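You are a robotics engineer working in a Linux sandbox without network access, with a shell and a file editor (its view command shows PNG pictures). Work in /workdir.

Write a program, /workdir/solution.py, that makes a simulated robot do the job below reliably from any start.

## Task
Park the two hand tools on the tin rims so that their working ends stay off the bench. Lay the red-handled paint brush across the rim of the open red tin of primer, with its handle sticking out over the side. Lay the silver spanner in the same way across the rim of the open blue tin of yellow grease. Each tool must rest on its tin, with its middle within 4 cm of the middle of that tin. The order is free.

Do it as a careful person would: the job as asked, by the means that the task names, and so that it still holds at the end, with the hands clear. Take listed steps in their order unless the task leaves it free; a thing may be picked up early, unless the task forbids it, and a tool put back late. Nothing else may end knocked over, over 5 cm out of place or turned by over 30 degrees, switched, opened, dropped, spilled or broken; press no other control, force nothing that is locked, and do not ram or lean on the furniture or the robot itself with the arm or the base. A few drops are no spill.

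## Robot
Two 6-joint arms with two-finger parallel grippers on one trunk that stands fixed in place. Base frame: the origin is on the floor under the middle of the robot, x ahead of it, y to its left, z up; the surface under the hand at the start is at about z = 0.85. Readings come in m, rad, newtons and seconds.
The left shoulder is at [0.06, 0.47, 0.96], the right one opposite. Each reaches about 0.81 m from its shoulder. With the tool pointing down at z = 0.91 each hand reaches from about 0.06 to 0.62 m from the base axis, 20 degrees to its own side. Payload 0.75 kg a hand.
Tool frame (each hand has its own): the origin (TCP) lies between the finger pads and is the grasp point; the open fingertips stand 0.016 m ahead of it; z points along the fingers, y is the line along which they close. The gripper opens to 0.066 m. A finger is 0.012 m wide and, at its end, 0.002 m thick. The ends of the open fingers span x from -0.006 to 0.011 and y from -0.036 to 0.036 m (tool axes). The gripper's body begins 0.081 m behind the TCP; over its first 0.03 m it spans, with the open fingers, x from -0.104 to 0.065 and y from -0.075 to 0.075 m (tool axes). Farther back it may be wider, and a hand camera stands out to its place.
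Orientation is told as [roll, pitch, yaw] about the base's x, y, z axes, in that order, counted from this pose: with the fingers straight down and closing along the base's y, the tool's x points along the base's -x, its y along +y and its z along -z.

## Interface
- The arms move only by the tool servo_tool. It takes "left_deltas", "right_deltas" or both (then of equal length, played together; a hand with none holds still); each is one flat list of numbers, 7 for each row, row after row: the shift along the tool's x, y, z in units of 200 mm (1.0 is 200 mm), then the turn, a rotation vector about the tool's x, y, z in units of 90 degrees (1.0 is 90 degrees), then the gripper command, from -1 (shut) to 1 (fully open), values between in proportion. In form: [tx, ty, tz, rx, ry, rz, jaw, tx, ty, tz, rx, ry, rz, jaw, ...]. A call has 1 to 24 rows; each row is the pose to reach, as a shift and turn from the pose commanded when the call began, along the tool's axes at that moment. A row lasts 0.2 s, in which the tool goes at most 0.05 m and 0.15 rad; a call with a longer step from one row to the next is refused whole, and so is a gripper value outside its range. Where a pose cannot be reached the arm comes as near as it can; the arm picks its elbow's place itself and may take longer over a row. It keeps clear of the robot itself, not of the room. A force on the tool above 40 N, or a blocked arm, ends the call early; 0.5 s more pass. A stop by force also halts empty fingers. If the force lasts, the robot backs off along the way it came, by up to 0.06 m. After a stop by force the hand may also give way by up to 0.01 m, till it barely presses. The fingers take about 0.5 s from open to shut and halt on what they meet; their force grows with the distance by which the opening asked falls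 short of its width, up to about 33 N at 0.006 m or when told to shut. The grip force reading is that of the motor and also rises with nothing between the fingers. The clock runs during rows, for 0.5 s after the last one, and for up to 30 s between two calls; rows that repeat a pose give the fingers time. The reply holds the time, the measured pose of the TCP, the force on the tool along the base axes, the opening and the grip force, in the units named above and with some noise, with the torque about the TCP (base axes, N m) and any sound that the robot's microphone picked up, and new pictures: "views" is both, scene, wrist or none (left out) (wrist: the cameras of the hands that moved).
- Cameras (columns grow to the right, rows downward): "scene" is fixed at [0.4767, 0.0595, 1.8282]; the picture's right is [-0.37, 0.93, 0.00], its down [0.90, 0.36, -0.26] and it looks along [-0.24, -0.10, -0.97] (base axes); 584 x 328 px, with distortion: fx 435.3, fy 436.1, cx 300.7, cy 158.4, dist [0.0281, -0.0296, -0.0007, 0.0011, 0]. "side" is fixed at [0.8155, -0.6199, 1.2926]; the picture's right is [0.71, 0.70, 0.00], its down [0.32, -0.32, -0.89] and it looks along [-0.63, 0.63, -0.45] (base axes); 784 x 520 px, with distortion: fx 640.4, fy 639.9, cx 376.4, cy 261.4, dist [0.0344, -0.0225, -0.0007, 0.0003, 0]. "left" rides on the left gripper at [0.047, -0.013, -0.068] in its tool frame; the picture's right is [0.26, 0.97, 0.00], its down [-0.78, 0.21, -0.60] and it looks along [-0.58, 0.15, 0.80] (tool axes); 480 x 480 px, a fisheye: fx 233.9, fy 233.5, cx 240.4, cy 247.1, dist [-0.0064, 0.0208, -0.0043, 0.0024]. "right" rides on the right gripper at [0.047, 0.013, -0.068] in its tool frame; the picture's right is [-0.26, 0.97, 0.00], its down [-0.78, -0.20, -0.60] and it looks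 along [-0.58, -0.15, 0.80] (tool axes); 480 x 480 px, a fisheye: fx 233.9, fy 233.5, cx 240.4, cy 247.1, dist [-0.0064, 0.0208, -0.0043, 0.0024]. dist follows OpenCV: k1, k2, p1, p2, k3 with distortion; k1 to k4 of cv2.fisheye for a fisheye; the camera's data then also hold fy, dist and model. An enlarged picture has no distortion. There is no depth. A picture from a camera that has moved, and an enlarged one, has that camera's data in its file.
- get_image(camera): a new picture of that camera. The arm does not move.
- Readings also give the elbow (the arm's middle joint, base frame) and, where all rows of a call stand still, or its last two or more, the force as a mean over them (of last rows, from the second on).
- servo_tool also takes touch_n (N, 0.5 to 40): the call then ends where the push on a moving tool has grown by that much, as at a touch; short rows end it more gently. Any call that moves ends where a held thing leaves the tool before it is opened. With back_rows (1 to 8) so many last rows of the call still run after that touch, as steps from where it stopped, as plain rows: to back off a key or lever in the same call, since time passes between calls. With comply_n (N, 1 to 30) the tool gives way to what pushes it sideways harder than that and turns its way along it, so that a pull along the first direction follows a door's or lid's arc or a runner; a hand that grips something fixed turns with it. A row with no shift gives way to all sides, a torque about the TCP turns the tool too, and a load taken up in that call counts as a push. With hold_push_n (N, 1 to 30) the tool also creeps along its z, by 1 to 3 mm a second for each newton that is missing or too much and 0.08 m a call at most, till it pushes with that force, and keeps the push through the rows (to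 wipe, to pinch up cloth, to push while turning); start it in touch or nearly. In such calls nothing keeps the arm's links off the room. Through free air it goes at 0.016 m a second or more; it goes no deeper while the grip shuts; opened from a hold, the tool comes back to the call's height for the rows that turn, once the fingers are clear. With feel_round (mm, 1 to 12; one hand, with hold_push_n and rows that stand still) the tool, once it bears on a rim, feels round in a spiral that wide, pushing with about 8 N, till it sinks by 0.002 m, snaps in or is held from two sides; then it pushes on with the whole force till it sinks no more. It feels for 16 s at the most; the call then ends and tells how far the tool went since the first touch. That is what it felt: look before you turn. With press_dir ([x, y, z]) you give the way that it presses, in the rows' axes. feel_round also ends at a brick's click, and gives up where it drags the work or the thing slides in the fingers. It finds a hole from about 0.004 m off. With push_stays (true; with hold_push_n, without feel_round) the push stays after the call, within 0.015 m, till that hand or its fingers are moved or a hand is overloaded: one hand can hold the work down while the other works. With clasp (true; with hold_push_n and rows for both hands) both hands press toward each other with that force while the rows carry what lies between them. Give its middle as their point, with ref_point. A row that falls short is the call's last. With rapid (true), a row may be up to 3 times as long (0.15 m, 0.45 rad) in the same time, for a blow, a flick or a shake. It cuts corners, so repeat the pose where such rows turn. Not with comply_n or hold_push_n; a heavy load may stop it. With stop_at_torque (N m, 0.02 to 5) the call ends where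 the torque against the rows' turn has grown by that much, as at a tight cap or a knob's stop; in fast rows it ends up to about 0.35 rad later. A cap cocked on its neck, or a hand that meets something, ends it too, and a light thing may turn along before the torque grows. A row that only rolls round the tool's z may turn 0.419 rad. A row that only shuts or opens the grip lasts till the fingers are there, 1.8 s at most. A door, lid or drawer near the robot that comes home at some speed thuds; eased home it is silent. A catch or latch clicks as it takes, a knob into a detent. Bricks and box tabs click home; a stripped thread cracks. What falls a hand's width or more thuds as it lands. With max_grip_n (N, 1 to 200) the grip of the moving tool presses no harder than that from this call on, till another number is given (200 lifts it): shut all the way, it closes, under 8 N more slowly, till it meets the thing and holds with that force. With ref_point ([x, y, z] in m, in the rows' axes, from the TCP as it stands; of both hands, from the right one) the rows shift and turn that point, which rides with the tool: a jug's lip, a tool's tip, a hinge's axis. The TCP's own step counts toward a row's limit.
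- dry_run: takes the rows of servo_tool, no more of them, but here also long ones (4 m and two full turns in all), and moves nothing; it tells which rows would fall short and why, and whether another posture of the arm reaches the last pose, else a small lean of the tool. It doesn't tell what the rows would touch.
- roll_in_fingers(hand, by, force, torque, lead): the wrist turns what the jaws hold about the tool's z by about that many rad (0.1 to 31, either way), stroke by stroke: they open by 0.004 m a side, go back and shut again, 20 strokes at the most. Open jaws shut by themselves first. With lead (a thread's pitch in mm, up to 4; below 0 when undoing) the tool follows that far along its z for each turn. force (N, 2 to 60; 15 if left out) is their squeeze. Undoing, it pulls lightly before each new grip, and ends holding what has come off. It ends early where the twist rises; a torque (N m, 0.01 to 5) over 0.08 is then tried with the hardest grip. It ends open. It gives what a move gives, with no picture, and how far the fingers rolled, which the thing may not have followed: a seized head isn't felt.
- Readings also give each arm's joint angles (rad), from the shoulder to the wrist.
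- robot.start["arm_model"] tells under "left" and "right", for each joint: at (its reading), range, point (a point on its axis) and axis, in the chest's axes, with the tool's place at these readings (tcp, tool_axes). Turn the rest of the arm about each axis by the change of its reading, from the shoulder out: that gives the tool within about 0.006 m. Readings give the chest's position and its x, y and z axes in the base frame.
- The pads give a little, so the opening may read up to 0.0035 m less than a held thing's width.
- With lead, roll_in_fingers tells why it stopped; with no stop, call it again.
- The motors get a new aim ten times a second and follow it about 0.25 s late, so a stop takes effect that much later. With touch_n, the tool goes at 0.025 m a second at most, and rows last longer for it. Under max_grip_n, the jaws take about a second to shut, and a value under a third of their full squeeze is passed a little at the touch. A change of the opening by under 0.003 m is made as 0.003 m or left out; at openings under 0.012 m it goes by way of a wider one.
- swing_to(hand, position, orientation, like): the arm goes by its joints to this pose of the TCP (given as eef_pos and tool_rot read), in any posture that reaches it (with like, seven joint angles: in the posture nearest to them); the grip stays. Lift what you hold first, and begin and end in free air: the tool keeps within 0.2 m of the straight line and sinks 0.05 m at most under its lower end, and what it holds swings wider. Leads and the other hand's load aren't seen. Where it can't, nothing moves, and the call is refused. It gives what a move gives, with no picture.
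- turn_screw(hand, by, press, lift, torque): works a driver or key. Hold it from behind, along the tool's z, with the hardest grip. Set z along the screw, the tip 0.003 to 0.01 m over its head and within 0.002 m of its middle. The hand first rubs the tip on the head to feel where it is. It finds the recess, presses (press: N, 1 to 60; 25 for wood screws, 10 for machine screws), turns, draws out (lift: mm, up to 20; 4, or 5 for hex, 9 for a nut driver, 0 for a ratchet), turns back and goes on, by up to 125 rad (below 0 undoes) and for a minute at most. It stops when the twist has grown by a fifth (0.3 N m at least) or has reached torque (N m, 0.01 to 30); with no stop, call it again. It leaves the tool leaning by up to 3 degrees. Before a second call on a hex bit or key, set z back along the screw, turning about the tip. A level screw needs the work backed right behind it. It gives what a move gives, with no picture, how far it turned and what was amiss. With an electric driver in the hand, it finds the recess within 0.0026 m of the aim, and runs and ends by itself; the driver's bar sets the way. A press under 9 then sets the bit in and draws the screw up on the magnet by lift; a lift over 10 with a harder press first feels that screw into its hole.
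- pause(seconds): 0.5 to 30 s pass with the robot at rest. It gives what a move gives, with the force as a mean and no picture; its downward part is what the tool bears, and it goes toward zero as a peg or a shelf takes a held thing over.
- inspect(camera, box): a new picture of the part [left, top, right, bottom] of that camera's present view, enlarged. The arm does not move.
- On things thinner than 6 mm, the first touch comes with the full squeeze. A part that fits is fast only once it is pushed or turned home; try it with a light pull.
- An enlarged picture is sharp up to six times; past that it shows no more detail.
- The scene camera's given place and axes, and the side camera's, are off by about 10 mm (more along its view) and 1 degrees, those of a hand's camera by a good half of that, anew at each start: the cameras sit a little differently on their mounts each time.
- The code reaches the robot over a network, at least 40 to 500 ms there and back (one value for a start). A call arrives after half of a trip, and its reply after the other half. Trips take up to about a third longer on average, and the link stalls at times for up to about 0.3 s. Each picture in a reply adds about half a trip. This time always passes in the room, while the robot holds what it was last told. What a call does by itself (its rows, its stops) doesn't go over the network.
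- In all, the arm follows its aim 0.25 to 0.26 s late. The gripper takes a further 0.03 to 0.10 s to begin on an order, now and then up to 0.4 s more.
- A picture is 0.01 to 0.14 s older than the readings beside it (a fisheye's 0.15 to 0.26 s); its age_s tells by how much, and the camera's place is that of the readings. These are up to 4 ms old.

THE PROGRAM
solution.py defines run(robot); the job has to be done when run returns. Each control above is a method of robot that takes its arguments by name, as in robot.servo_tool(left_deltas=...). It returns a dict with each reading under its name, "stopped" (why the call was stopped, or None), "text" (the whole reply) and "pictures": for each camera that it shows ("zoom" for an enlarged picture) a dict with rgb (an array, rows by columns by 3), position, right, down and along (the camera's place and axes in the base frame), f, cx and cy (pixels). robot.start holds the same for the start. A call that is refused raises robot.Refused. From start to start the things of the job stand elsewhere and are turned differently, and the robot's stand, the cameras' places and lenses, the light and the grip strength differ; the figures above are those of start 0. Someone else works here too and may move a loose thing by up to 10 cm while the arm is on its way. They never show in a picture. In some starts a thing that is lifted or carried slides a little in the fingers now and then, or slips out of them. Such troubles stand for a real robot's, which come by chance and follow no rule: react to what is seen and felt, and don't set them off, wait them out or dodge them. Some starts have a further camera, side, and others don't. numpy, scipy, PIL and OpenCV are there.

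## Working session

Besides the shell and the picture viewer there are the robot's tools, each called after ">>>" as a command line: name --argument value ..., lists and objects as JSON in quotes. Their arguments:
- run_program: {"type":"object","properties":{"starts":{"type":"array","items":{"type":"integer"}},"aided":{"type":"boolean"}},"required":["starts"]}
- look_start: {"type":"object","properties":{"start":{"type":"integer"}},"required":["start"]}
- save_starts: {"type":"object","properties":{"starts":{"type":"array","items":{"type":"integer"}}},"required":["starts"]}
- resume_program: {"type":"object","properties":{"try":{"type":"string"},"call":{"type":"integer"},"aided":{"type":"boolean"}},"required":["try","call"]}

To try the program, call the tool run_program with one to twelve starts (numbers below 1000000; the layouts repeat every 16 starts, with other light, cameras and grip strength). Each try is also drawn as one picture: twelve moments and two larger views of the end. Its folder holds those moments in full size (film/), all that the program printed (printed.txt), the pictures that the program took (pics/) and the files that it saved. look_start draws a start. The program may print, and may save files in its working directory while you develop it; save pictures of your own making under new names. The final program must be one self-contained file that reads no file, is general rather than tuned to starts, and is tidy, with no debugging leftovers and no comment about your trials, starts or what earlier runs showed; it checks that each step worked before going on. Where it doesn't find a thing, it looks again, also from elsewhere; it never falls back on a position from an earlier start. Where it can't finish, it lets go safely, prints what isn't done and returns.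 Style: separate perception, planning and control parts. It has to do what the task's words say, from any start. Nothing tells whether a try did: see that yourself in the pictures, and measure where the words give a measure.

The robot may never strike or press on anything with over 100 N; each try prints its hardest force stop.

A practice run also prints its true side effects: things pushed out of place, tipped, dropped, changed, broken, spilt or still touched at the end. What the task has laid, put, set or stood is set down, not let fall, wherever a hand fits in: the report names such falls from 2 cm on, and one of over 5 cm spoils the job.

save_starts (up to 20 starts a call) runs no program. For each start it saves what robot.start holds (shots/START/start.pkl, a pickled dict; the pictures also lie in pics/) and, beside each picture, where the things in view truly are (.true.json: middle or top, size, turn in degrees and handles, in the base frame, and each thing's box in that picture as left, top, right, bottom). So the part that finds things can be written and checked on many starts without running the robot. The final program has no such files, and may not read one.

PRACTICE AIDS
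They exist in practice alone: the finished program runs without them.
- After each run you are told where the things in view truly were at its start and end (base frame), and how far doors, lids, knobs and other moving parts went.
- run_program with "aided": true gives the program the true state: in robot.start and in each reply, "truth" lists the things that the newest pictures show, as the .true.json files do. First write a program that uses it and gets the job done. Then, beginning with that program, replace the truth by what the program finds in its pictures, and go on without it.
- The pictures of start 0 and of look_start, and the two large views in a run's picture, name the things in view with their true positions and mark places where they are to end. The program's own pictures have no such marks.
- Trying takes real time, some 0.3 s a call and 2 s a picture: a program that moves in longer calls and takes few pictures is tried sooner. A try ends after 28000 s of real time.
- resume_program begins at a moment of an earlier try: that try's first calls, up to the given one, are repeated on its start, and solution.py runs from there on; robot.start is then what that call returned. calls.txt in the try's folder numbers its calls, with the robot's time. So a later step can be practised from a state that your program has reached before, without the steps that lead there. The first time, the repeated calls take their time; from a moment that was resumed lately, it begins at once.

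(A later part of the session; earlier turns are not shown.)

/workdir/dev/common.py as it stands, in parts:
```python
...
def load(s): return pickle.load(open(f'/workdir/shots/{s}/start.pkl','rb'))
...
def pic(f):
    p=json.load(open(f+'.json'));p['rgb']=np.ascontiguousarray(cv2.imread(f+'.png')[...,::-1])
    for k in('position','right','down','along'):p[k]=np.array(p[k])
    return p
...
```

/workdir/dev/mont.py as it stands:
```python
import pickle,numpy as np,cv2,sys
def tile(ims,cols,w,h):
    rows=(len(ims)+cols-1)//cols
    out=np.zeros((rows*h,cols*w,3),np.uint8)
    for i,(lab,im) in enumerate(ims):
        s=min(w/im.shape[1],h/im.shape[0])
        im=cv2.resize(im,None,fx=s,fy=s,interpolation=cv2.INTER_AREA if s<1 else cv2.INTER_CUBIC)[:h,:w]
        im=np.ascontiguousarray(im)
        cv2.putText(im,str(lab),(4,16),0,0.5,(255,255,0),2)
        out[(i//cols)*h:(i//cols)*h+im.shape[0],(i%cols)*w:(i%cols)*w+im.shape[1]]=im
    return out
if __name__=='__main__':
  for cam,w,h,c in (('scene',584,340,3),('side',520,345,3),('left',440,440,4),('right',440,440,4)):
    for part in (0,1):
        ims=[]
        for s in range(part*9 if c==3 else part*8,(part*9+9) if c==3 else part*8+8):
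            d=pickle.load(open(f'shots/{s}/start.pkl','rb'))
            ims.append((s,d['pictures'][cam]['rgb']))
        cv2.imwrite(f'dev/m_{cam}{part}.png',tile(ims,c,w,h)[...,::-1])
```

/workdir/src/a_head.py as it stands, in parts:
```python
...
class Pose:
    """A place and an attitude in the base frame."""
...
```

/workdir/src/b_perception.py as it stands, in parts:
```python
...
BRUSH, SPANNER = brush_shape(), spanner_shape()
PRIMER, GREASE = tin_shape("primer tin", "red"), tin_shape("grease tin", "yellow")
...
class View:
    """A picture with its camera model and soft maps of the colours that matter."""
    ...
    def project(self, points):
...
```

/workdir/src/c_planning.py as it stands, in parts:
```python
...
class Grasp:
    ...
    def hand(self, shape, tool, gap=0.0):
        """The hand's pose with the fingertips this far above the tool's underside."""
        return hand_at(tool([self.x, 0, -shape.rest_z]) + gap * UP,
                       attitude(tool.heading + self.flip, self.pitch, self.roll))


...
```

>>> run_program --starts '[0,1,6,15]' --aided true

```text
start 0: the program ran to its end; ended at 160 s after 104 calls; force stops 0; side effects: none; picture: runs/004_start0/film.png
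truly, at the start (base frame, m): paint brush middle [0.403, 0.089, 0.858], turned 0.0 degrees; open primer tin middle [0.384, 0.25, 0.87], turned 62.0 degrees; seventeen millimetre spanner middle [0.389, -0.269, 0.854], turned -137.0 degrees; open grease tin middle [0.355, -0.046, 0.87], turned 121.0 degrees; bronze slide plate middle [0.575, -0.131, 0.854], turned -92.0 degrees; spatter shield middle [0.535, -0.32, 0.851], turned -87.0 degrees; sanding block middle [0.395, 0.409, 0.865], turned -98.0 degrees; bare stop plate middle [0.575, 0.129, 0.854], turned -88.0 degrees; oversprayed earth plate middle [0.575, 0.409, 0.852], turned -94.0 degrees
truly, at the end (base frame, m): paint brush middle [0.392, 0.251, 0.898], turned 12.0 degrees; open primer tin middle [0.384, 0.25, 0.87], turned 62.0 degrees; seventeen millimetre spanner middle [0.355, -0.046, 0.892], turned -110.0 degrees; open grease tin middle [0.355, -0.046, 0.87], turned 121.0 degrees; sanding block middle [0.395, 0.409, 0.865], turned -98.0 degrees; spatter shield middle [0.535, -0.32, 0.851], turned -87.0 degrees; bronze slide plate middle [0.575, -0.131, 0.854], turned -92.0 degrees; bare stop plate middle [0.575, 0.129, 0.854], turned -88.0 degrees; oversprayed earth plate middle [0.575, 0.409, 0.852], turned -94.0 degrees
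truly, parts that move: screws drawer slides from 0 (shut) to 464 (open) mm: 0 at the start, 0 to 0 on the way, 0 at the end
 -1.8  1.5] F [-13 -18  -4] w13.3  
   084_right follow spanner: p [358.3 -52.1 911. ] h-110 slope3.5 up[1.8 3.1] s0.92 v0.72 tip@[ 4.6 -0.1  2.8] | true [353. -49. 910.] y-110 t1
   084_right follow grease tin: p [359.5 -52.  890.8] h-2 slope-0.8 up[0.9 4.5] s1.00 v0.49 tip@[-3.1 -6.1 18.9] | true [355. -46. 870.] y121 t0
 #85 t134 r n2 cmd [357.1 -52.4 921.5] [70  4 -1] lag [ 0.2 -1.3  4.4] F [-1 -3  3] w13.3  
 #86 t135 r n2 cmd [357.1 -52.4 918.5] [70  4 -1] lag [ 0.8 -0.3  5.5] F [1 2 5] w13.3  
 #87 t136 r n2 cmd [357.1 -52.4 915.5] [70  4 -1] lag [ 0.8 -0.1  4.5] F [2 5 6] w13.3  
 #88 t138 r n2 cmd [357.1 -52.4 912.5] [70  4 -1] lag [ 0.6 -0.2  5.3] F [3 4 5] w13.3  
 #89 t139 r n2 cmd [357.1 -52.4 909.5] [70  4 -1] lag [ 0.8 -0.1  5. ] F [3 4 5] w13.3  
 #90 t140 r n2 cmd [357.1 -52.4 906.5] [70  4 -1] lag [ 0.8 -0.1  5.3] F [2 3 5] w13.3  
 #91 t141 r n2 cmd [357.1 -52.4 903.5] [70  4 -1] lag [1.  0.4 5.9] F [4 4 6] w13.3  
 #92 t142 r n2 cmd [357.1 -52.4 900.5] [70  4 -1] lag [1.1 0.5 8.2] F [ 5  7 13] w13.3  
 #93 t143 r n2 cmd [357.1 -52.4 897.5] [70  4 -1] lag [ 1.4  0.9 11. ] F [ 7 10 16] w13.3  
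    felt True (np.float64(0.016136649799662388), 0.006)
   094_right follow spanner: p [359.9 -49.3 893.6] h-110 slope4.2 up[2.2 3.7] s0.92 v0.72 tip@[ 4.5 -0.1  2.7] | true [355. -46. 892.] y-110 t0
   094_right follow grease tin: p [359.7 -51.  890.7] h-2 slope-0.4 up[0.6 4.5] s1.00 v0.50 tip@[-1.3 -2.8  1.7] | true [355. -46. 870.] y121 t0
 #95 t145 r n2 cmd [357.1 -52.4 902.5] [70  4 -1] lag [1.3 0.9 6. ] F [-6 -9  3] w13.3  
 #96 t147 r n3 cmd [357.1 -52.4 902.5] [70  4 -1] lag [1.1 1.  4.4] F [ 8 13  3] w39.3  
 #97 t149 r n6 cmd [357.1 -52.4 975.5] [70  4 -1] lag [ -0.2  -1.1 -14.9] F [-4 -7 -8] w39.3  
 #98 t151 r n3 cmd [357.1 -52.4 994.7] [70  4 -1] lag [ -0.1  -0.7 -13.8] F [-4 -8 -8] w39.3  
 #99 t153 r n3 cmd [357.1 -52.4 994.7] [70  4 -1] lag [ -0.2  -0.6 -13.5] F [-1 -3 -1] w66.0  
   100_right follow spanner: p [359.3 -54.2 892.4] h-110 slope3.3 up[1.7 2.9] s0.93 v1.00 tip@[ 6.6 -3.1 76.7] | true [355. -46. 892.] y-110 t0
   100_right follow grease tin: p [359.3 -54.8 891. ] h-3 slope0.4 up[-0.2  4.7] s1.00 v0.87 tip@[-2.5 -7.  74.1] | true [355. -46. 870.] y121 t0
spanner parked: True [-0. -0. -0.]
 #101 t155 l n7 cmd [ 300.  240. 1150.] [  0 -15   0] lag [-1.3  1.5  0.3] F [ -6   9 -10] w66.0  
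    calibrate_mount [-0.6 -0.7  2.7] 0.9s
 #103 t160 r n11 cmd [ 300. -240. 1150.] [  0 -15   0] lag [ 2.1  1.6 -3.6] F [ 9 10  8] w66.0

start 1: the program ran to its end; ended at 95 s after 65 calls; force stops 0; side effects: paint brush lies in primer tin, not on its rim; ring spanner lies in grease tin, not on its rim; picture: runs/004_start1/film.png
truly, at the start (base frame, m): paint brush middle [0.353, 0.24, 0.858], turned 0.0 degrees; open primer tin middle [0.306, 0.358, 0.87], turned 120.0 degrees; seventeen millimetre spanner middle [0.342, -0.121, 0.854], turned 176.0 degrees; open grease tin middle [0.387, 0.041, 0.87], turned 26.0 degrees; bronze slide plate middle [0.525, 0.02, 0.854], turned -92.0 degrees; bare stop plate middle [0.525, 0.28, 0.854], turned -88.0 degrees; sanding block middle [0.345, 0.56, 0.865], turned -98.0 degrees; spatter shield middle [0.485, -0.27, 0.851], turned -87.0 degrees; oversprayed earth plate middle [0.525, 0.56, 0.852], turned -94.0 degrees
truly, at the end (base frame, m): paint brush middle [0.345, 0.27, 0.858], turned 6.0 degrees; open primer tin middle [0.306, 0.358, 0.87], turned 120.0 degrees; seventeen millimetre spanner middle [0.34, -0.127, 0.854], turned 176.0 degrees; open grease tin middle [0.387, 0.041, 0.87], turned 26.0 degrees; spatter shield middle [0.485, -0.27, 0.851], turned -87.0 degrees; bare stop plate middle [0.525, 0.28, 0.854], turned -88.0 degrees; sanding block middle [0.345, 0.56, 0.865], turned -98.0 degrees; bronze slide plate middle [0.525, 0.02, 0.854], turned -92.0 degrees; job card middle [0.425, -0.53, 0.851], turned -86.0 degrees
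.0 up[2.1 0.2] s0.88 v1.00 tip@[ 8.2 -4.  82.2] | true [ 342. -121.  854.] y176 t0
 #44 t74 r n4 cmd [ 336.4 -128.   896.7] [ -6 -12   0] lag [-0.8  3.4  6.8] F [0 2 7] w34.0  
   045_right follow spanner: p [ 342.4 -125.   853. ] h174 slope1.8 up[1.9 0.4] s0.93 v0.94 tip@[ 5.6  0.4 38.5] | true [ 342. -121.  854.] y176 t0
 #46 t75 r n2 cmd [ 337.8 -127.8  884.2] [ -6 -12   0] lag [-1.   3.7  7.2] F [1 3 6] w34.0  
   047_right follow spanner: p [ 342.8 -125.7  853.3] h174 slope2.3 up[2.3 0.4] s0.96 v0.91 tip@[ 4.7 -1.1 26.1] | true [ 342. -121.  854.] y176 t0
 #48 t77 r n4 cmd [ 338.3 -128.9  867.1] [ -6 -12   0] lag [-0.4  3.2  7. ] F [-2 -3  3] w34.0  
 #49 t78 r n2 cmd [ 338.3 -128.9  864.1] [ -6 -12   0] lag [-1.   2.7  7.3] F [-2 -3  4] w34.0  
 #50 t79 r n2 cmd [ 338.3 -128.9  861.1] [ -6 -12   0] lag [-0.5  3.7  7.5] F [0 3 6] w34.0  
 #51 t80 r n2 cmd [ 338.3 -128.9  858.1] [ -6 -12   0] lag [-0.4  4.1  9.7] F [ 1  2 10] w34.1  
 #52 t80 r n2 cmd [ 338.3 -128.9  855.1] [ -6 -12   0] lag [-0.2  4.4 12.6] F [-1  1 18] w34.7  
    felt True (np.float64(0.008811112157159573), 0.006)
   053_right follow spanner: p [ 344.3 -125.2  854.2] h174 slope2.4 up[2.4 0.1] s0.96 v0.86 tip@[ 3.8 -0.4  1.5] | true [ 342. -121.  854.] y176 t0
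 #54 t82 r n2 cmd [ 338.3 -128.9  860.1] [ -6 -12   0] lag [-0.3  4.2  7.7] F [-4 -3  7] w34.3  
 #55 t83 r n3 cmd [ 338.3 -128.9  860.1] [ -6 -12   0] lag [0.3 2.6 7.5] F [-2 -2  7] w13.3  
   056_right follow spanner: p [ 344.2 -126.3  854.5] h173 slope2.4 up[ 2.4 -0. ] s0.92 v0.57 tip@[3.1 0.4 1.1] | true [ 342. -122.  854.] y176 t0
 #57 t85 r n6 cmd [ 338.3 -128.9  925.1] [ -6 -12   0] lag [ -2.1  -0.2 -14.6] F [-2  0  0] w0.0 stopped in row 6 (right hand): the held thing left the tool; the commanded pose is now the measured one 
setback Setback('the right arm stopped in row 6 (right hand): the held thing left the tool; the commanded pose is now the measured one')
 #58 t87 l n3 cmd [ 300.  420. 1120.] [0 0 0] lag [ 1.4 -1.  -3.8] F [-1  0 -1] w66.0  
 #59 t88 r n3 cmd [ 336.2 -129.1  910.5] [ -6 -11  -1] lag [0. 0. 0.] F [-1 -1 -2] w66.0  
 #60 t90 r n9 cmd [ 336.2 -129.1 1018.9] [ -6 -11  -1] lag [  0.8  -0.6 -13.7] F [ 1  0 -8] w66.0  
 #61 t91 r n2 cmd [ 336.2 -129.1 1032.6] [ -6 -11  -1] lag [  1.   -0.4 -14.7] F [ 1  1 -9] w66.0  
 #62 t93 l n7 cmd [ 300.  240. 1150.] [  0 -15   0] lag [-1.2  1.7 -3.8] F [ -7  11 -12] w66.0  
 #64 t95 r n6 cmd [ 300. -240. 1150.] [  0 -15   0] lag [ 1.2  4.1 -5.7] F [ 9 11  7] w66.0

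start 6: the program ran to its end; ended at 158 s after 106 calls; force stops 0; side effects: none; picture: runs/004_start6/film.png
truly, at the start (base frame, m): paint brush middle [0.387, 0.045, 0.858], turned -175.0 degrees; open primer tin middle [0.371, 0.199, 0.87], turned -125.0 degrees; seventeen millimetre spanner middle [0.393, -0.465, 0.854], turned -89.0 degrees; open grease tin middle [0.362, -0.117, 0.87], turned 46.0 degrees; bare stop plate middle [0.575, 0.073, 0.854], turned -88.0 degrees; sanding block middle [0.395, 0.353, 0.865], turned -98.0 degrees; oversprayed earth plate middle [0.575, 0.353, 0.852], turned -94.0 degrees; bronze slide plate middle [0.575, -0.187, 0.854], turned -92.0 degrees; spatter shield middle [0.535, -0.37, 0.851], turned -87.0 degrees
truly, at the end (base frame, m): paint brush middle [0.371, 0.198, 0.898], turned -168.0 degrees; open primer tin middle [0.371, 0.199, 0.87], turned -125.0 degrees; seventeen millimetre spanner middle [0.362, -0.115, 0.892], turned -41.0 degrees; open grease tin middle [0.362, -0.117, 0.87], turned 46.0 degrees; sanding block middle [0.395, 0.353, 0.865], turned -98.0 degrees; spatter shield middle [0.535, -0.37, 0.851], turned -87.0 degrees; bronze slide plate middle [0.575, -0.187, 0.854], turned -92.0 degrees; oversprayed earth plate middle [0.575, 0.353, 0.852], turned -94.0 degrees; bare stop plate middle [0.575, 0.073, 0.854], turned -88.0 degrees
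truly, parts that move: screws drawer slides from 0 (shut) to 464 (open) mm: 0 at the start, 0 to 0 on the way, 0 at the end; bolts drawer slides from 0 (shut) to 464 (open) mm: 0 at the start, 0 to 0 on the way, 0 at the end
2] | true [ 362. -115.  914.] y-41 t1
   085_right follow grease tin: p [ 356.4 -119.6  893. ] h-8 slope-3.5 up[ 3.4 -1.1] s0.97 v0.56 tip@[ 0.8  2.  20.6] | true [ 362. -117.  870.] y46 t0
 #86 t132 r n2 cmd [ 356.4 -118.6  924.1] [140  -1  -1] lag [1.5 1.1 3.3] F [2 4 4] w13.3  
 #87 t133 r n2 cmd [ 356.4 -118.6  921.1] [140  -1  -1] lag [1.4 0.8 3.8] F [2 3 5] w13.3  
 #88 t134 r n2 cmd [ 356.4 -118.6  918.1] [140  -1  -1] lag [1.6 0.9 4.7] F [1 1 5] w13.3  
 #89 t135 r n2 cmd [ 356.4 -118.6  915.1] [140  -1  -1] lag [1.2 0.8 4.5] F [2 2 5] w13.3  
 #90 t136 r n2 cmd [ 356.4 -118.6  912.1] [140  -1  -1] lag [1.2 0.4 3.9] F [2 2 5] w13.3  
 #91 t137 r n2 cmd [ 356.4 -118.6  909.1] [140  -1  -1] lag [1.  0.5 4.1] F [2 2 5] w13.3  
 #92 t138 r n2 cmd [ 356.4 -118.6  906.1] [140  -1  -1] lag [0.9 0.3 4.7] F [2 2 5] w13.3  
 #93 t140 r n2 cmd [ 356.4 -118.6  903.1] [140  -1  -1] lag [0.9 0.4 5.1] F [2 3 6] w13.3  
 #94 t141 r n2 cmd [ 356.4 -118.6  900.1] [140  -1  -1] lag [1.1 0.7 7.5] F [-2 -2  8] w13.3  
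 #95 t142 r n2 cmd [ 356.4 -118.6  897.1] [140  -1  -1] lag [ 1.7  1.2 10.3] F [ 4  4 15] w13.3  
    felt True (np.float64(0.019347616080813843), 0.006)
   096_right follow spanner: p [ 357.8 -117.7  894.2] h-40 slope-3.8 up[ 4.6 -0.4] s0.91 v0.79 tip@[1.  1.1 1.3] | true [ 362. -115.  893.] y-41 t1
   096_right follow grease tin: p [ 358.3 -120.8  892.5] h-8 slope-3.4 up[ 3.3 -1.1] s0.98 v0.58 tip@[ 0.3  3.4 -1.2] | true [ 362. -117.  870.] y46 t0
 #97 t143 r n2 cmd [ 356.4 -118.6  902.1] [140  -1  -1] lag [1.7 1.1 5.2] F [-2 -4  5] w13.3  
 #98 t145 r n3 cmd [ 356.4 -118.6  902.1] [140  -1  -1] lag [0.9 0.4 2.6] F [-6 -8  0] w39.2  
 #99 t147 r n6 cmd [ 356.4 -118.6  975.1] [140  -1  -1] lag [ -0.2  -1.4 -16. ] F [-1 -2 -8] w39.2  
 #100 t148 r n3 cmd [ 356.4 -118.6  993.7] [140  -1  -1] lag [ -0.1  -1.3 -17.4] F [ 1  0 -8] w39.2  
 #101 t150 r n3 cmd [ 356.4 -118.6  993.7] [140  -1  -1] lag [  0.   -0.9 -14.4] F [9 9 0] w66.1  
   102_right follow spanner: p [ 352.  -114.8  893.8] h-39 slope-3.9 up[5.4 0.4] s0.87 v1.00 tip@[ 2.4 -5.6 73.6] | true [ 362. -115.  892.] y-41 t0
   102_right follow grease tin: p [ 352.4 -117.9  892.8] h-10 slope-4.3 up[ 4.  -1.7] s0.99 v0.88 tip@[-0.5 -0.3 70.7] | true [ 362. -117.  870.] y46 t0
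spanner parked: True [-0.  0. -0.]
 #103 t152 l n7 cmd [ 300.  240. 1150.] [  0 -15   0] lag [-3.6  5.4  4.3] F [ -7  11 -10] w66.1  
 #105 t157 r n20 cmd [ 300. -240. 1150.] [  0 -15   0] lag [ 0.3  1.7 -9.3] F [ 1 -1 -8] w66.1

start 15: the program ran to its end; ended at 143 s after 103 calls; force stops 0; side effects: none; picture: runs/004_start15/film.png
truly, at the start (base frame, m): paint brush middle [0.353, 0.244, 0.858], turned 0.0 degrees; open primer tin middle [0.369, 0.356, 0.87], turned -90.0 degrees; seventeen millimetre spanner middle [0.317, -0.122, 0.854], turned 68.0 degrees; open grease tin middle [0.318, 0.116, 0.87], turned -92.0 degrees; sanding block middle [0.345, 0.564, 0.865], turned -98.0 degrees; bronze slide plate middle [0.525, 0.024, 0.854], turned -92.0 degrees; bare stop plate middle [0.525, 0.284, 0.854], turned -88.0 degrees; oversprayed earth plate middle [0.525, 0.564, 0.852], turned -94.0 degrees; spatter shield middle [0.485, -0.27, 0.851], turned -87.0 degrees; wire brush middle [0.345, 0.77, 0.87], turned -86.0 degrees
truly, at the end (base frame, m): paint brush middle [0.376, 0.36, 0.898], turned 13.0 degrees; open primer tin middle [0.369, 0.356, 0.87], turned -90.0 degrees; seventeen millimetre spanner middle [0.315, 0.119, 0.892], turned 41.0 degrees; open grease tin middle [0.318, 0.116, 0.87], turned -92.0 degrees; spatter shield middle [0.485, -0.27, 0.851], turned -87.0 degrees; bare stop plate middle [0.525, 0.284, 0.854], turned -88.0 degrees; sanding block middle [0.345, 0.564, 0.865], turned -98.0 degrees; bronze slide plate middle [0.525, 0.024, 0.854], turned -92.0 degrees; job card middle [0.425, -0.53, 0.851], turned -86.0 degrees
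e
   082_right follow grease tin: p [322.4 109.  888.4] h-7 slope-1.7 up[1.8 1. ] s0.99 v0.74 tip@[-7.8 -5.7 34.4] | true [318. 116. 870.] y-92 t0
 #83 t120 r n2 cmd [305.6  98.4 915.4] [ 41 -32   0] lag [ 1.3 -2.2  4.8] F [2 7 4] w13.4  
   084_right follow spanner:  none
   084_right follow grease tin: p [323.2 109.2 888.6] h-9 slope-1.8 up[2.  0.9] s1.00 v0.64 tip@[-9.6 -9.9 17. ] | true [318. 116. 870.] y-92 t0
 #85 t122 r n2 cmd [305.6  98.4 912.4] [ 41 -32   0] lag [ 1.2 -1.8  7.4] F [2 5 4] w13.4  
 #86 t123 r n2 cmd [305.6  98.4 909.4] [ 41 -32   0] lag [ 1.5 -1.1  9.4] F [1 3 6] w13.4  
 #87 t124 r n2 cmd [305.6  98.4 906.4] [ 41 -32   0] lag [ 1.2 -1.1  9.2] F [1 3 5] w13.4  
 #88 t125 r n2 cmd [305.6  98.4 903.4] [ 41 -32   0] lag [ 1.3 -0.4  9. ] F [1 2 4] w13.4  
 #89 t126 r n2 cmd [305.6  98.4 900.4] [ 41 -32   0] lag [ 1.2 -0.5  9.8] F [1 3 5] w13.4  
 #90 t127 r n2 cmd [305.6  98.4 897.4] [ 41 -32   0] lag [ 1.2  0.1 10.5] F [1 3 6] w13.4  
 #91 t128 r n2 cmd [305.6  98.4 894.4] [ 41 -32   0] lag [ 1.7  0.4 12.4] F [2 2 6] w13.4  
 #92 t129 r n2 cmd [305.6  98.4 891.4] [ 41 -32   0] lag [ 2.   1.  14.9] F [3 7 9] w13.4  
    felt True (np.float64(0.011312528236638726), 0.006)
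   093_right follow spanner: p [322.6 113.6 891.2] h41 slope-0.1 up[0.  0.1] s0.62 v0.56 tip@[-12.7  -0.8   5.1] | true [315. 119. 893.] y41 t0
   093_right follow grease tin: p [324.2 109.2 888.7] h-11 slope-2.0 up[2.3 1.1] s0.97 v0.59 tip@[-9.8 -6.6  3.1] | true [318. 116. 870.] y-92 t0
 #94 t131 r n2 cmd [305.6  98.4 896.4] [ 41 -32   0] lag [2.  0.9 9.9] F [ 0 -1  4] w13.4  
 #95 t132 r n3 cmd [305.6  98.4 896.4] [ 41 -32   0] lag [1.7 1.  9.7] F [2 8 2] w39.4  
 #96 t134 r n6 cmd [305.6  98.4 969.4] [ 41 -32   0] lag [ -0.3  -3.2 -21. ] F [ 0  0 -9] w39.4  
 #97 t136 r n4 cmd [ 305.6   98.4 1000.4] [ 41 -32   0] lag [  0.1  -1.7 -22. ] F [ 0 -1 -8] w39.4  
 #98 t138 r n3 cmd [ 305.6   98.4 1000.4] [ 41 -32   0] lag [  0.4  -1.8 -22.9] F [ 5 14  5] w66.0  
   099_right follow spanner: p [318.7 112.8 888.5] h41 slope-1.1 up[0.7 0.8] s0.87 v0.82 tip@[-14.3  -4.3  78.5] | true [315. 119. 892.] y41 t0
   099_right follow grease tin: p [320.4 108.9 888.8] h-12 slope-1.6 up[1.8 1. ] s1.00 v0.86 tip@[ -9. -11.  74.] | true [318. 116. 870.] y-92 t0
spanner parked: True [ 0.  0. -0.]
 #100 t140 l n7 cmd [ 300.  240. 1150.] [  0 -15   0] lag [-2.7  2.1  1.2] F [-6 10 -7] w65.6  
 #102 t143 r n12 cmd [ 300. -240. 1150.] [  0 -15   0] lag [ 0.7  1.4 -1.2] F [ 7 10  6] w66.0
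```

```bash
cd /workdir; sed -n 1,64p runs/004_start1/printed.txt | cut -c1-200
```

```text
    calibrate_mount [-1.9  3.7  4.8] 2.5s
    calibrate_mount [-1.1  1.1 -2.9] 2.3s
 #1 t3 l n4 cmd [ 300.  240. 1150.] [  0 -15   0] lag [  0.7   0.4 -10.6] F [ 2 -2 -5] w66.0  
 #2 t5 r n9 cmd [ 300. -240. 1150.] [  0 -15   0] lag [ 0.6  4.2 -2.5] F [ 8 12  8] w66.0  
    calibrate_mount [-1.   3.7  5.2] 2.7s
   003_left locate primer tin: p [294.  346.7 881.8] h-2 slope-2.2 up[2.2 2.9] s1.00 v1.00 tip@[   4.1 -118.1  236.3] | true [306. 358. 870.] y120 t0
   003_left locate grease tin: p [384.3  31.3 891.7] h-0 slope-1.6 up[1.6 1.6] s1.00 v1.00 tip@[-88.4 202.4 235.4] | true [387.  41. 870.] y26 t0
   003_left locate paint brush: p [338.5 228.6 868.6] h1 slope-1.4 up[1.4 0.3] s0.91 v1.00 tip@[-40.8  11.8 262.7] | true [353. 240. 858.] y0 t0
   003_left locate spanner:  none
    calibrate_mount [-1.4  3.2 -3. ] 1.8s
   004_right locate primer tin:  none
   004_right locate grease tin: p [382.9  44.6 886. ] h-1 slope-1.8 up[ 1.8 -0.6] s1.00 v1.00 tip@[ -82.8 -279.   246.1] | true [387.  41. 870.] y26 t0
   004_right locate paint brush:  none
   004_right locate spanner: p [ 334.3 -119.1  852.6] h176 slope2.1 up[ 2.1 -0.1] s0.88 v1.00 tip@[ 31.7 119.2 281.9] | true [ 342. -121.  854.] y176 t0
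    plan_grasp Grasp(side='left', x=-0.03, width=0.02, opening=0.044, flip=0.0, pitch=np.float64(0.0), roll=np.float64(0.0)) 0.0s
 #5 t23 r n7 cmd [ 300. -420. 1120.] [0 0 0] lag [ 4.  -1.1 -2.5] F [12  3  7] w66.0  
 #6 t25 l n6 cmd [309.3 227.9 976.8] [1 0 0] lag [ 1.4 -1.2  7.7] F [ 0 -2  8] w66.0  
    calibrate_mount [-1.7  3.7  3.8] 1.2s
   007_left follow paint brush: p [342.8 235.3 865.6] h3 slope3.2 up[-3.3  1.2] s0.70 v1.00 tip@[-27.4  -9.6 112.9] | true [353. 240. 858.] y0 t0
    plan_grasp Grasp(side='left', x=-0.03, width=0.02, opening=0.044, flip=0.0, pitch=np.float64(0.0), roll=np.float64(0.0)) 0.0s
 #8 t29 l n3 cmd [309.3 227.9 976.8] [1 0 0] lag [ 1.  -0.8  4.9] F [-3  4  2] w44.0  
 #9 t30 l n2 cmd [314.4 233.9 946.4] [3 0 0] lag [ 0.7 -2.   6.7] F [ 2 -2  8] w44.0  
   010_left follow paint brush: p [344.3 237.2 864.8] h3 slope3.2 up[-3.3  2.2] s0.65 v1.00 tip@[-26.1  -7.   82.2] | true [353. 240. 858.] y0 t0
 #11 t32 l n4 cmd [315.1 237.4 903.9] [3 0 0] lag [ 1.  -1.9  6.5] F [ 0 -2  7] w44.0  
   012_left follow paint brush: p [340.5 267.9 860.6] h7 slope-0.4 up[0.2 1.4] s0.75 v0.83 tip@[-29.4 -29.8  41.4] | true [349. 270. 858.] y4 t0
 #13 t35 l n3 cmd [310.7 265.9 887.8] [7 0 0] lag [-1.8 -2.1 -4.2] F [ 10 -10  -2] w44.0  
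   014_left follow paint brush: p [342.8 270.8 860.3] h8 slope-0.2 up[-0.   1.5] s0.70 v1.00 tip@[-35.6  -2.3  15.6] | true [349. 270. 858.] y4 t0
 #15 t37 l n2 cmd [315.9 268.8 895.1] [8 0 0] lag [-5.1  1.1 -7.8] F [  0  -2 -10] w44.0  
   016_left follow paint brush: p [342.7 270.6 861.2] h8 slope-0.1 up[-0.2  2.2] s0.71 v1.00 tip@[-33.    3.6  18.7] | true [349. 270. 858.] y4 t0
 #17 t40 l n2 cmd [319.1 265.2 898.6] [8 0 0] lag [-4.   1.3 -4.7] F [-5  3 -7] w44.0  
   018_left follow paint brush: p [342.5 270.  861.3] h8 slope-0.1 up[-0.3  2.5] s0.71 v1.00 tip@[-28.7  -0.3  25.1] | true [349. 270. 858.] y4 t0
 #19 t42 l n4 cmd [317.8 264.3 882.6] [8 0 0] lag [ 1.6 -1.8  6.1] F [2 0 7] w44.0  
 #20 t44 l n2 cmd [317.8 264.3 879.6] [8 0 0] lag [ 1.5 -2.1  6. ] F [ 2 -2  8] w44.0  
 #21 t44 l n2 cmd [317.8 264.3 876.6] [8 0 0] lag [ 1.8 -1.9  6.4] F [ 1 -2  6] w44.0  
 #22 t45 l n2 cmd [317.8 264.3 873.6] [8 0 0] lag [ 1.6 -2.   6.4] F [ 2 -2  7] w44.0  
 #23 t46 l n2 cmd [317.8 264.3 870.6] [8 0 0] lag [ 1.9 -1.8  5.7] F [ 2 -2  6] w44.0  
 #24 t47 l n2 cmd [317.8 264.3 867.6] [8 0 0] lag [ 2.5 -2.1  5.7] F [ 2 -2  8] w44.0  
 #25 t48 l n2 cmd [317.8 264.3 864.6] [8 0 0] lag [ 2.4 -2.3  5.3] F [ 2 -1  7] w44.0  
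 #26 t49 l n2 cmd [317.8 264.3 861.6] [8 0 0] lag [ 2.4 -2.4  5.7] F [ 2 -2  8] w44.0  
 #27 t50 l n2 cmd [317.8 264.3 858.6] [8 0 0] lag [ 2.6 -2.6  8.2] F [ 1 -2 15] w43.4  
 #28 t51 l n2 cmd [317.8 264.3 855.6] [8 0 0] lag [ 2.9 -2.6 11.1] F [-1  0 22] w43.1  
    felt True (np.float64(0.019832081798849654), 0.006)
   029_left follow paint brush: p [343.9 271.1 859.9] h8 slope-0.6 up[0.2 2.8] s0.74 v0.97 tip@[-24.9  -5.9  -1.3] | true [349. 270. 858.] y4 t0
 #30 t54 l n2 cmd [317.8 264.3 860.6] [8 0 0] lag [ 2.7 -2.5  6.2] F [ 1  1 11] w43.4  
 #31 t55 l n3 cmd [317.8 264.3 860.6] [8 0 0] lag [ 2.7 -3.5  6. ] F [ 3 -4 10] w21.8  
   032_left follow paint brush: p [346.9 263.9 860.4] h8 slope-0.2 up[-0.2  2.9] s0.64 v0.64 tip@[-27.3   0.8  -1.4] | true [352. 262. 858.] y4 t1
 #33 t58 l n6 cmd [317.8 264.3 925.6] [8 0 0] lag [-2.2  2.8 -8.9] F [ 2 -2  2] w0.0 stopped in row 6 (left hand): the held thing left the tool; the commanded pose is now the measured one 
setback Setback('the left arm stopped in row 6 (left hand): the held thing left the tool; the commanded pose is now the measured one')
 #34 t60 l n3 cmd [315.6 267.1 916.7] [8 1 1] lag [-0.2 -0.1 -0.1] F [2 0 0] w66.0  
 #35 t62 l n8 cmd [ 315.6  267.1 1019.1] [8 1 1] lag [ -1.4   0.2 -10.1] F [ 0  0 -9] w66.0  
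 #36 t63 l n2 cmd [ 315.6  267.1 1029. ] [8 1 1] lag [ -0.5  -0.5 -10.6] F [  0   0 -10] w66.0  
 #37 t64 r n3 cmd [ 300. -420. 1120.] [0 0 0] lag [ 1.1 -1.7 -1.8] F [-1 -1  1] w66.0  
    plan_grasp Grasp(side='right', x=0.003, width=0.013, opening=0.034, flip=3.141592653589793, pitch=np.float64(-0.20943951023931956), roll=np.float64(0.0)) 0.1s
 #38 t66 l n7 cmd [ 300.  420. 1120.] [0 0 0] lag [ 1.3 -1.2 -7.6] F [ 0 -1 -8] w66.0  
 #39 t69 r n11 cmd [ 328.8 -118.7  964.6] [ -4 -12   0] lag [-1.2 -0.9  2.4] F [ -7 -14  -1] w66.0  
    calibrate_mount [-1.5  1.  -2.5] 1.1s
   040_right follow spanner: p [ 340.  -124.1  852. ] h174 slope2.1 up[ 2.1 -0.1] s0.84 v1.00 tip@[ 14.2  -3.3 102.7] | true [ 342. -121.  854.] y176 t0
    plan_grasp Grasp(side='right', x=0.003, width=0.013, opening=0.034, flip=3.141592653589793, pitch=np.float64(-0.20943951023931956), roll=np.float64(0.0)) 0.1s
 #41 t72 r n3 cmd [ 328.8 -118.7  964.6] [ -4 -12   0] lag [-0.8  0.3  2.8] F [ -5 -12  -2] w34.0  
 #42 t72 r n2 cmd [ 334.5 -123.5  939. ] [ -6 -12   0] lag [-1.   3.9  7.5] F [0 2 7] w34.0  
   043_right follow spanner: p [ 340.8 -124.6  852.3] h174 slope2.0 up[2.1 0.2] s0.88 v1.00 tip@[ 8.2 -4.  82.2] | true [ 342. -121.  854.] y176 t0
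 #44 t74 r n4 cmd [ 336.4 -128.   896.7] [ -6 -12   0] lag [-0.8  3.4  6.8] F [0 2 7] w34.0  
   045_right follow spanner: p [ 342.4 -125.   853. ] h174 slope1.8 up[1.9 0.4] s0.93 v0.94 tip@[ 5.6  0.4 38.5] | true [ 342. -121.  854.] y176 t0
 #46 t75 r n2 cmd [ 337.8 -127.8  884.2] [ -6 -12   0] lag [-1.   3.7  7.2] F [1 3 6] w34.0  
```

View /workdir/runs/004_start1/film.png

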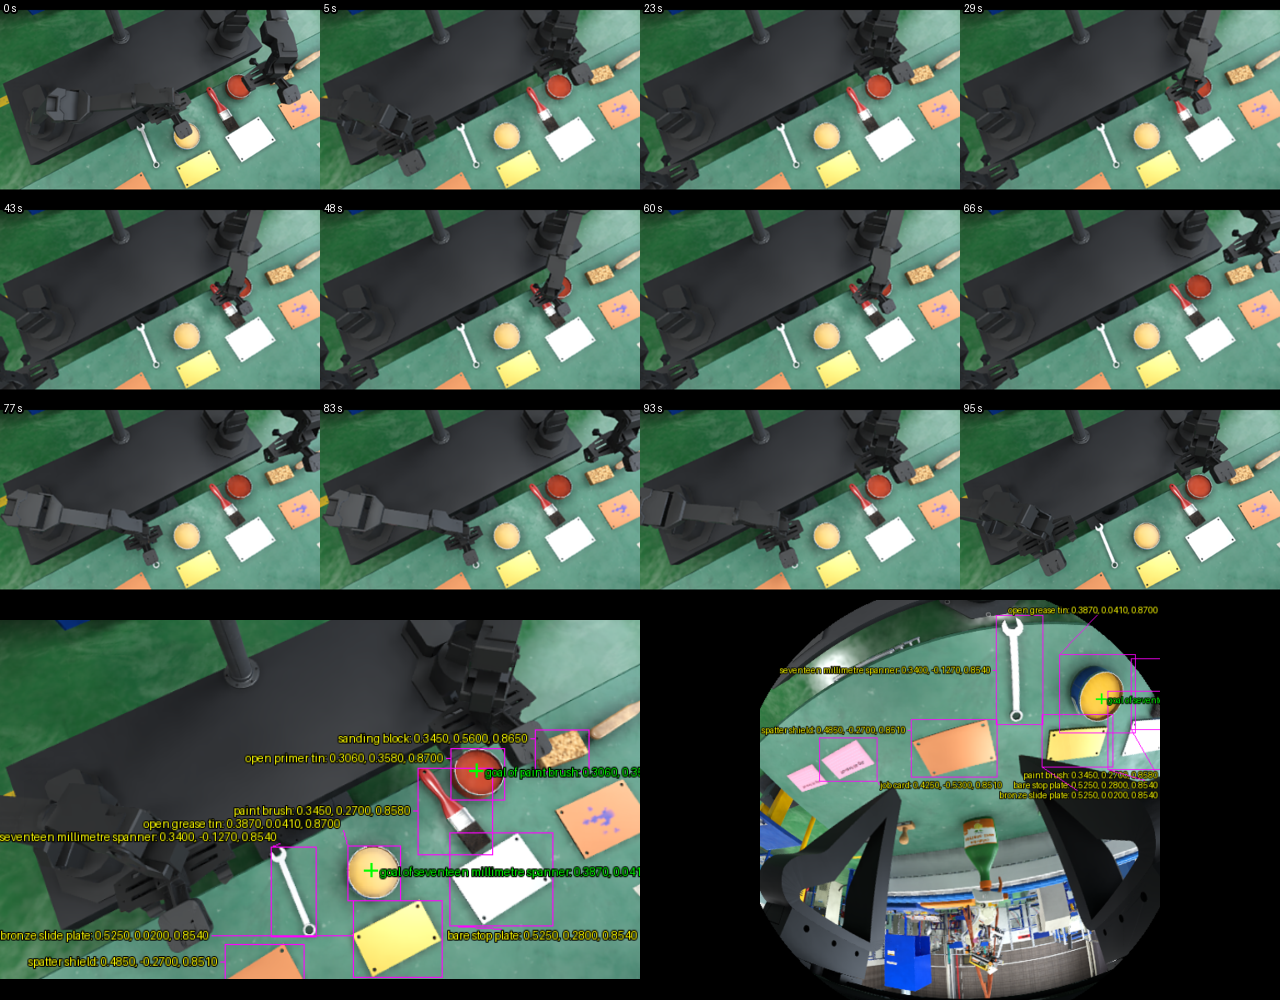

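```bash
cd /workdir; cat > dev/replay.py <<'E'
import sys; sys.path.insert(0,'/workdir/dev')
from common import *
from mont import tile
exec(''.join(open('/workdir/src/'+f).read() for f in('a_head.py','b_perception.py','c_planning.py')))
np.set_printoptions(precision=1,suppress=True,linewidth=200)
SH={s.name:s for s in(BRUSH,SPANNER,PRIMER,GREASE)}
def fits(run):
    log,F=pickle.load(open(f'{run}/log.pkl','rb'));W={'left':.066,'right':.066};widths={}
    for n,name,kw,r in log:
        for s in W: W[s]=r.get(s+'_width',W[s])
        widths[n]=dict(W)
    for tag,name,s,camp,hand_,t in F:
        p=pic(f'{run}/pics/{tag}')
        if hand_ is None: v=View(p)
        else:
            H=Pose(*hand_);v=View(p,H,widths[int(tag[:3])][tag[4:]],H.R.T@(camp-p['position']))
        yield tag,SH[name],s,v,t
def overlay(v,items,k=2):
    im=cv2.resize(v.lens['rgb'],None,fx=k,fy=k,interpolation=cv2.INTER_CUBIC)
    m=cv2.resize(v.seen,None,fx=k,fy=k)==0;im[m,2]=np.minimum(im[m,2].astype(int)+50,255)
    for sh,pose in items:
        for u in v.project(pose(sh.points)):
            if abs(u).max()<5000: cv2.circle(im,tuple(np.round((u+.5)*k-.5).astype(int)),2,(0,255,255) if sh.is_round else (255,0,255),-1)
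    return im
if __name__=='__main__':
    ims=[]
    for spec in sys.argv[2:]:
        run,tags=spec.split(':');run='/workdir/runs/'+run;by={}
        for tag,sh,s,v,t in fits(run):
            if str(int(tag[:3])) in tags.split(','):
                by.setdefault(tag,(v,[]))
                if s: by[tag][1].append((sh,Pose(s[0],s[1])))
        for tag,(v,items) in by.items(): ims.append((run[-7:]+' '+tag,overlay(v,items)))
    c=int(sys.argv[1]);cv2.imwrite('/workdir/dev/v.png',tile(ims,c,1700//c,1700//c)[...,::-1])
E
python3 - <<'E'
import sys; sys.path.insert(0,'/workdir/dev')
from common import *
np.set_printoptions(precision=2,suppress=True,linewidth=200)
log,F=pickle.load(open('runs/004_start1/log.pkl','rb'))
print([k for k in log[3][3]])
for i,(n,name,kw,r) in enumerate(log):
    if name=='get_image' and n<35:
        s=kw['camera'];p=pic(f'runs/004_start1/pics/{n:03d}_{s}')
        rr=[l[3] for l in log[:i+1] if s+'_eef_pos' in l[3]][-1];R,t=hand(rr,s)
        print(n,s,R.T@(p['position']-t)*1000,R.T@p['along']*100)
E
grep -h "follow" runs/004_start{0,6,15}/printed.txt | grep "left" | cut -c1-170; python3 dev/replay.py 3 004_start1:7,14,32 004_start15:82,84,93
```

```text
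['stopped', 'taken', 'truth']
   007_left follow paint brush: p [401.9  82.3 870.8] h-1 slope5.1 up[-5.1  2.8] s0.82 v1.00 tip@[-17.7   0.9 113.5] | true [403.  89. 858.] y0 t0
   010_left follow paint brush: p [400.2  82.  869.8] h-1 slope6.7 up[-6.6  3.9] s0.64 v1.00 tip@[-16.1  -6.7  82.8] | true [403.  89. 858.] y0 t0
   012_left follow paint brush: p [398.1  82.5 866.4] h-2 slope5.9 up[-5.8  4.5] s0.69 v1.00 tip@[-22.5  -3.1  43.3] | true [403.  89. 858.] y0 t0
   014_left follow paint brush: p [397.7  82.6 864.4] h-2 slope4.6 up[-4.5  3.7] s0.67 v1.00 tip@[-27.3  -2.1  26.9] | true [403.  89. 858.] y0 t0
   022_left follow paint brush: p [397.2  82.7 862.5] h-2 slope3.3 up[-3.2  2.9] s0.66 v1.00 tip@[-30.2  -1.3  -3. ] | true [403.  89. 858.] y0 t0
   025_left follow paint brush: p [397.6  82.9 862.3] h-1 slope2.5 up[-2.5  3.3] s0.62 v0.66 tip@[-30.5   0.7  -2.9] | true [403.  88. 858.] y0 t0
   028_left follow paint brush: p [395.7  83.7 927.1] h-2 slope0.9 up[-0.9  1.5] s0.65 v0.65 tip@[-30.3   1.   -3.2] | true [401.  89. 923.] y-1 t3
   030_left follow paint brush: p [391.4 238.7 924.8] h10 slope-0.6 up[0.4 1.4] s0.62 v0.64 tip@[-28.5   0.8  -2.4] | true [395. 244. 920.] y12 t4
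   030_left follow primer tin: p [386.1 246.4 891.6] h3 slope1.9 up[-1.8 -0.5] s1.00 v0.31 tip@[-22.9 -10.9  23.5] | true [384. 250. 870.] y62 t0
   032_left follow paint brush: p [386.7 246.7 921.9] h10 slope2.2 up[-2.5  1.7] s0.62 v0.64 tip@[-28.2   0.8  -2.5] | true [390. 252. 917.] y12 t1
   032_left follow primer tin: p [385.7 246.1 892.7] h5 slope2.6 up[-2.6 -0.5] s1.00 v0.32 tip@[-25.8  -1.4  18.4] | true [384. 250. 870.] y62 t0
   034_left follow paint brush:  none
   034_left follow primer tin: p [385.3 246.1 892.9] h6 slope3.3 up[-3.2 -0.4] s1.00 v0.31 tip@[-26.7  -0.2  14.8] | true [384. 250. 870.] y62 t0
   046_left follow paint brush: p [387.4 245.9 902.7] h10 slope3.1 up[-3.7  3. ] s0.62 v0.63 tip@[-28.1   0.7  -2.3] | true [391. 251. 898.] y12 t0
   046_left follow primer tin: p [385.2 246.1 893. ] h6 slope3.7 up[-3.7 -0.4] s1.00 v0.30 tip@[-25.4  -2.3  -1. ] | true [384. 250. 870.] y62 t0
   052_left follow paint brush:  none
   007_left follow paint brush: p [387.   41.8 867.4] h-177 slope1.4 up[1.2 2.4] s0.83 v0.83 tip@[-17.    1.6 106.2] | true [387.  45. 858.] y-175 t0
   010_left follow paint brush: p [388.   42.6 865.6] h-177 slope0.7 up[0.7 0.3] s0.93 v0.79 tip@[-27.5   2.9  85.2] | true [387.  45. 858.] y-175 t0
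   012_left follow paint brush: p [395.8  15.8 865.5] h-173 slope0.4 up[0.1 2.8] s0.93 v0.55 tip@[-25.1 -23.4  41.3] | true [396.  16. 858.] y-171 t0
   014_left follow paint brush: p [397.8  15.2 864.4] h-173 slope0.6 up[0.6 0.1] s0.97 v0.60 tip@[-29.8  -3.1  22.8] | true [396.  16. 858.] y-171 t0
   016_left follow paint brush: p [397.4  14.5 864.4] h-173 slope0.5 up[ 0.7 -1.5] s0.99 v0.60 tip@[-30.3  -1.1  23.3] | true [396.  16. 858.] y-171 t0
   025_left follow paint brush: p [399.   14.4 861.6] h-172 slope0.1 up[ 0.5 -3.5] s0.87 v0.59 tip@[-28.7   3.7   0.5] | true [396.  16. 858.] y-171 t0
   028_left follow paint brush: p [398.5  11.1 861.5] h-175 slope-0.2 up[ 0.2 -4.8] s0.91 v0.45 tip@[-29.4  -1.3  -0.1] | true [396.  13. 858.] y-174 t0
   031_left follow paint brush: p [397.4  12.9 932.7] h-175 slope0.7 up[ 1.2 -5.9] s0.88 v0.45 tip@[-29.5  -1.5  -0.1] | true [395.  14. 929.] y-173 t1
   033_left follow paint brush:  none
   033_left follow primer tin: p [371.7 197.8 891.1] h-3 slope-0.9 up[1.  1.1] s1.00 v0.42 tip@[23.   0.4 30.6] | true [371. 199. 870.] y-125 t0
   035_left follow paint brush:  none
   035_left follow primer tin: p [371.5 198.  891.9] h-3 slope-0.9 up[1.  1.2] s0.98 v0.43 tip@[27.7  7.6 25. ] | true [371. 199. 870.] y-125 t0
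   037_left follow paint brush:  none
   037_left follow primer tin: p [371.4 198.1 891.4] h-4 slope-1.1 up[1.2 1.4] s1.00 v0.46 tip@[27.3  8.9 20.6] | true [371. 199. 870.] y-125 t0
   050_left follow paint brush:  none
   050_left follow primer tin: p [372.6 198.3 891.5] h-3 slope-1.2 up[1.2 1. ] s0.98 v0.48 tip@[29.8  8.1  1. ] | true [371. 199. 870.] y-125 t0
   056_left follow paint brush: p [371.5 197.6 901.6] h-171 slope-0.5 up[-0.2 -2.3] s0.65 v0.79 tip@[-29.3  -8.5  73. ] | true [371. 198. 898.] y-168 t1
   056_left follow primer tin: p [371.4 197.1 891.6] h-3 slope-1.4 up[1.4 1. ] s0.99 v0.70 tip@[25.1 10.8 76. ] | true [371. 199. 870.] y-125 t0
   007_left follow paint brush: p [356.1 242.3 869.2] h-1 slope4.7 up[-4.7 -0. ] s0.76 v1.00 tip@[-15.1  -0.2 114.5] | true [353. 244. 858.] y0 t0
   010_left follow paint brush: p [353.1 240.7 867.5] h-2 slope7.3 up[-7.2  0.6] s0.64 v1.00 tip@[-15.5   1.3  80.6] | true [353. 244. 858.] y0 t0
   012_left follow paint brush: p [351.4 240.2 864.7] h-2 slope5.7 up[-5.6  1. ] s0.65 v1.00 tip@[-22.3  -0.5  42.3] | true [353. 244. 858.] y0 t0
   014_left follow paint brush: p [350.9 240.1 863.1] h-2 slope4.2 up[-4.1  0.9] s0.71 v1.00 tip@[-27.5   0.8  25.9] | true [353. 244. 858.] y0 t0
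   022_left follow paint brush: p [350.5 239.5 861.5] h-2 slope3.0 up[-3.   1.2] s0.70 v0.97 tip@[-28.7  -0.1  -2.1] | true [353. 244. 858.] y0 t0
   025_left follow paint brush: p [351.5 242.2 861.4] h-4 slope2.4 up[-2.4  1.3] s0.68 v0.64 tip@[-29.6   0.8  -2.2] | true [354. 247. 858.] y-2 t0
   028_left follow paint brush: p [346.2 241.4 926.8] h-4 slope0.8 up[-0.7  0.8] s0.73 v0.63 tip@[-28.6   1.   -2.4] | true [349. 245. 923.] y-2 t2
   030_left follow paint brush: p [381.7 352.2 928.8] h10 slope2.1 up[-2.1 -0.1] s0.61 v0.62 tip@[-28.8   0.4  -2.4] | true [384. 355. 925.] y12 t2
   030_left follow primer tin: p [372.  356.7 891.9] h1 slope2.2 up[-2.2 -0.3] s1.00 v0.34 tip@[-17.5  -8.9  25.6] | true [369. 356. 870.] y-90 t0
   032_left follow paint brush: p [372.4 357.1 922.4] h10 slope2.2 up[-2.2  0.2] s0.63 v0.64 tip@[-29.3   0.9  -2.4] | true [374. 360. 918.] y12 t2
   032_left follow primer tin: p [371.7 355.6 891.7] h2 slope2.6 up[-2.6 -0.4] s1.00 v0.29 tip@[-27.1  -1.9  20. ] | true [369. 356. 870.] y-90 t0
   034_left follow paint brush: p [372.1 357.8 919.2] h10 slope2.7 up[-2.8  0.3] s0.63 v0.64 tip@[-29.2   0.9  -2.5] | true [374. 361. 915.] y13 t2
   034_left follow primer tin: p [371.9 355.2 891.7] h3 slope2.9 up[-2.9 -0.4] s1.00 v0.29 tip@[-27.4  -0.3  16.4] | true [369. 356. 870.] y-90 t0
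   044_left follow paint brush: p [374.1 356.9 901.6] h11 slope2.9 up[-3.1  0.7] s0.61 v0.64 tip@[-29.3   0.8  -2.1] | true [376. 360. 898.] y13 t1
   044_left follow primer tin: p [371.8 354.7 891.2] h4 slope2.1 up[-2.  -0.5] s1.00 v0.30 tip@[-26.2  -0.6  -0.7] | true [369. 356. 870.] y-90 t0
   050_left follow paint brush:  noneTraceback (most recent call last):
  File "<stdin>", line 8, in <module>
  File "/workdir/dev/common.py", line 44, in pic
    p=json.load(open(f+'.json'));p['rgb']=np.ascontiguousarray(cv2.imread(f+'.png')[...,::-1])
                ~~~~^^^^^^^^^^^
FileNotFoundError: [Errno 2] No such file or directory: 'runs/004_start1/pics/003_left.json'
Traceback (most recent call last):
  File "/workdir/dev/replay.py", line 29, in <module>
    for tag,sh,s,v,t in fits(run):
                        ~~~~^^^^^
  File "/workdir/dev/replay.py", line 13, in fits
    p=pic(f'{run}/pics/{tag}')
  File "/workdir/dev/common.py", line 44, in pic
    p=json.load(open(f+'.json'));p['rgb']=np.ascontiguousarray(cv2.imread(f+'.png')[...,::-1])
                ~~~~^^^^^^^^^^^
FileNotFoundError: [Errno 2] No such file or directory: '/workdir/runs/004_start1/pics/003_left.json'
```

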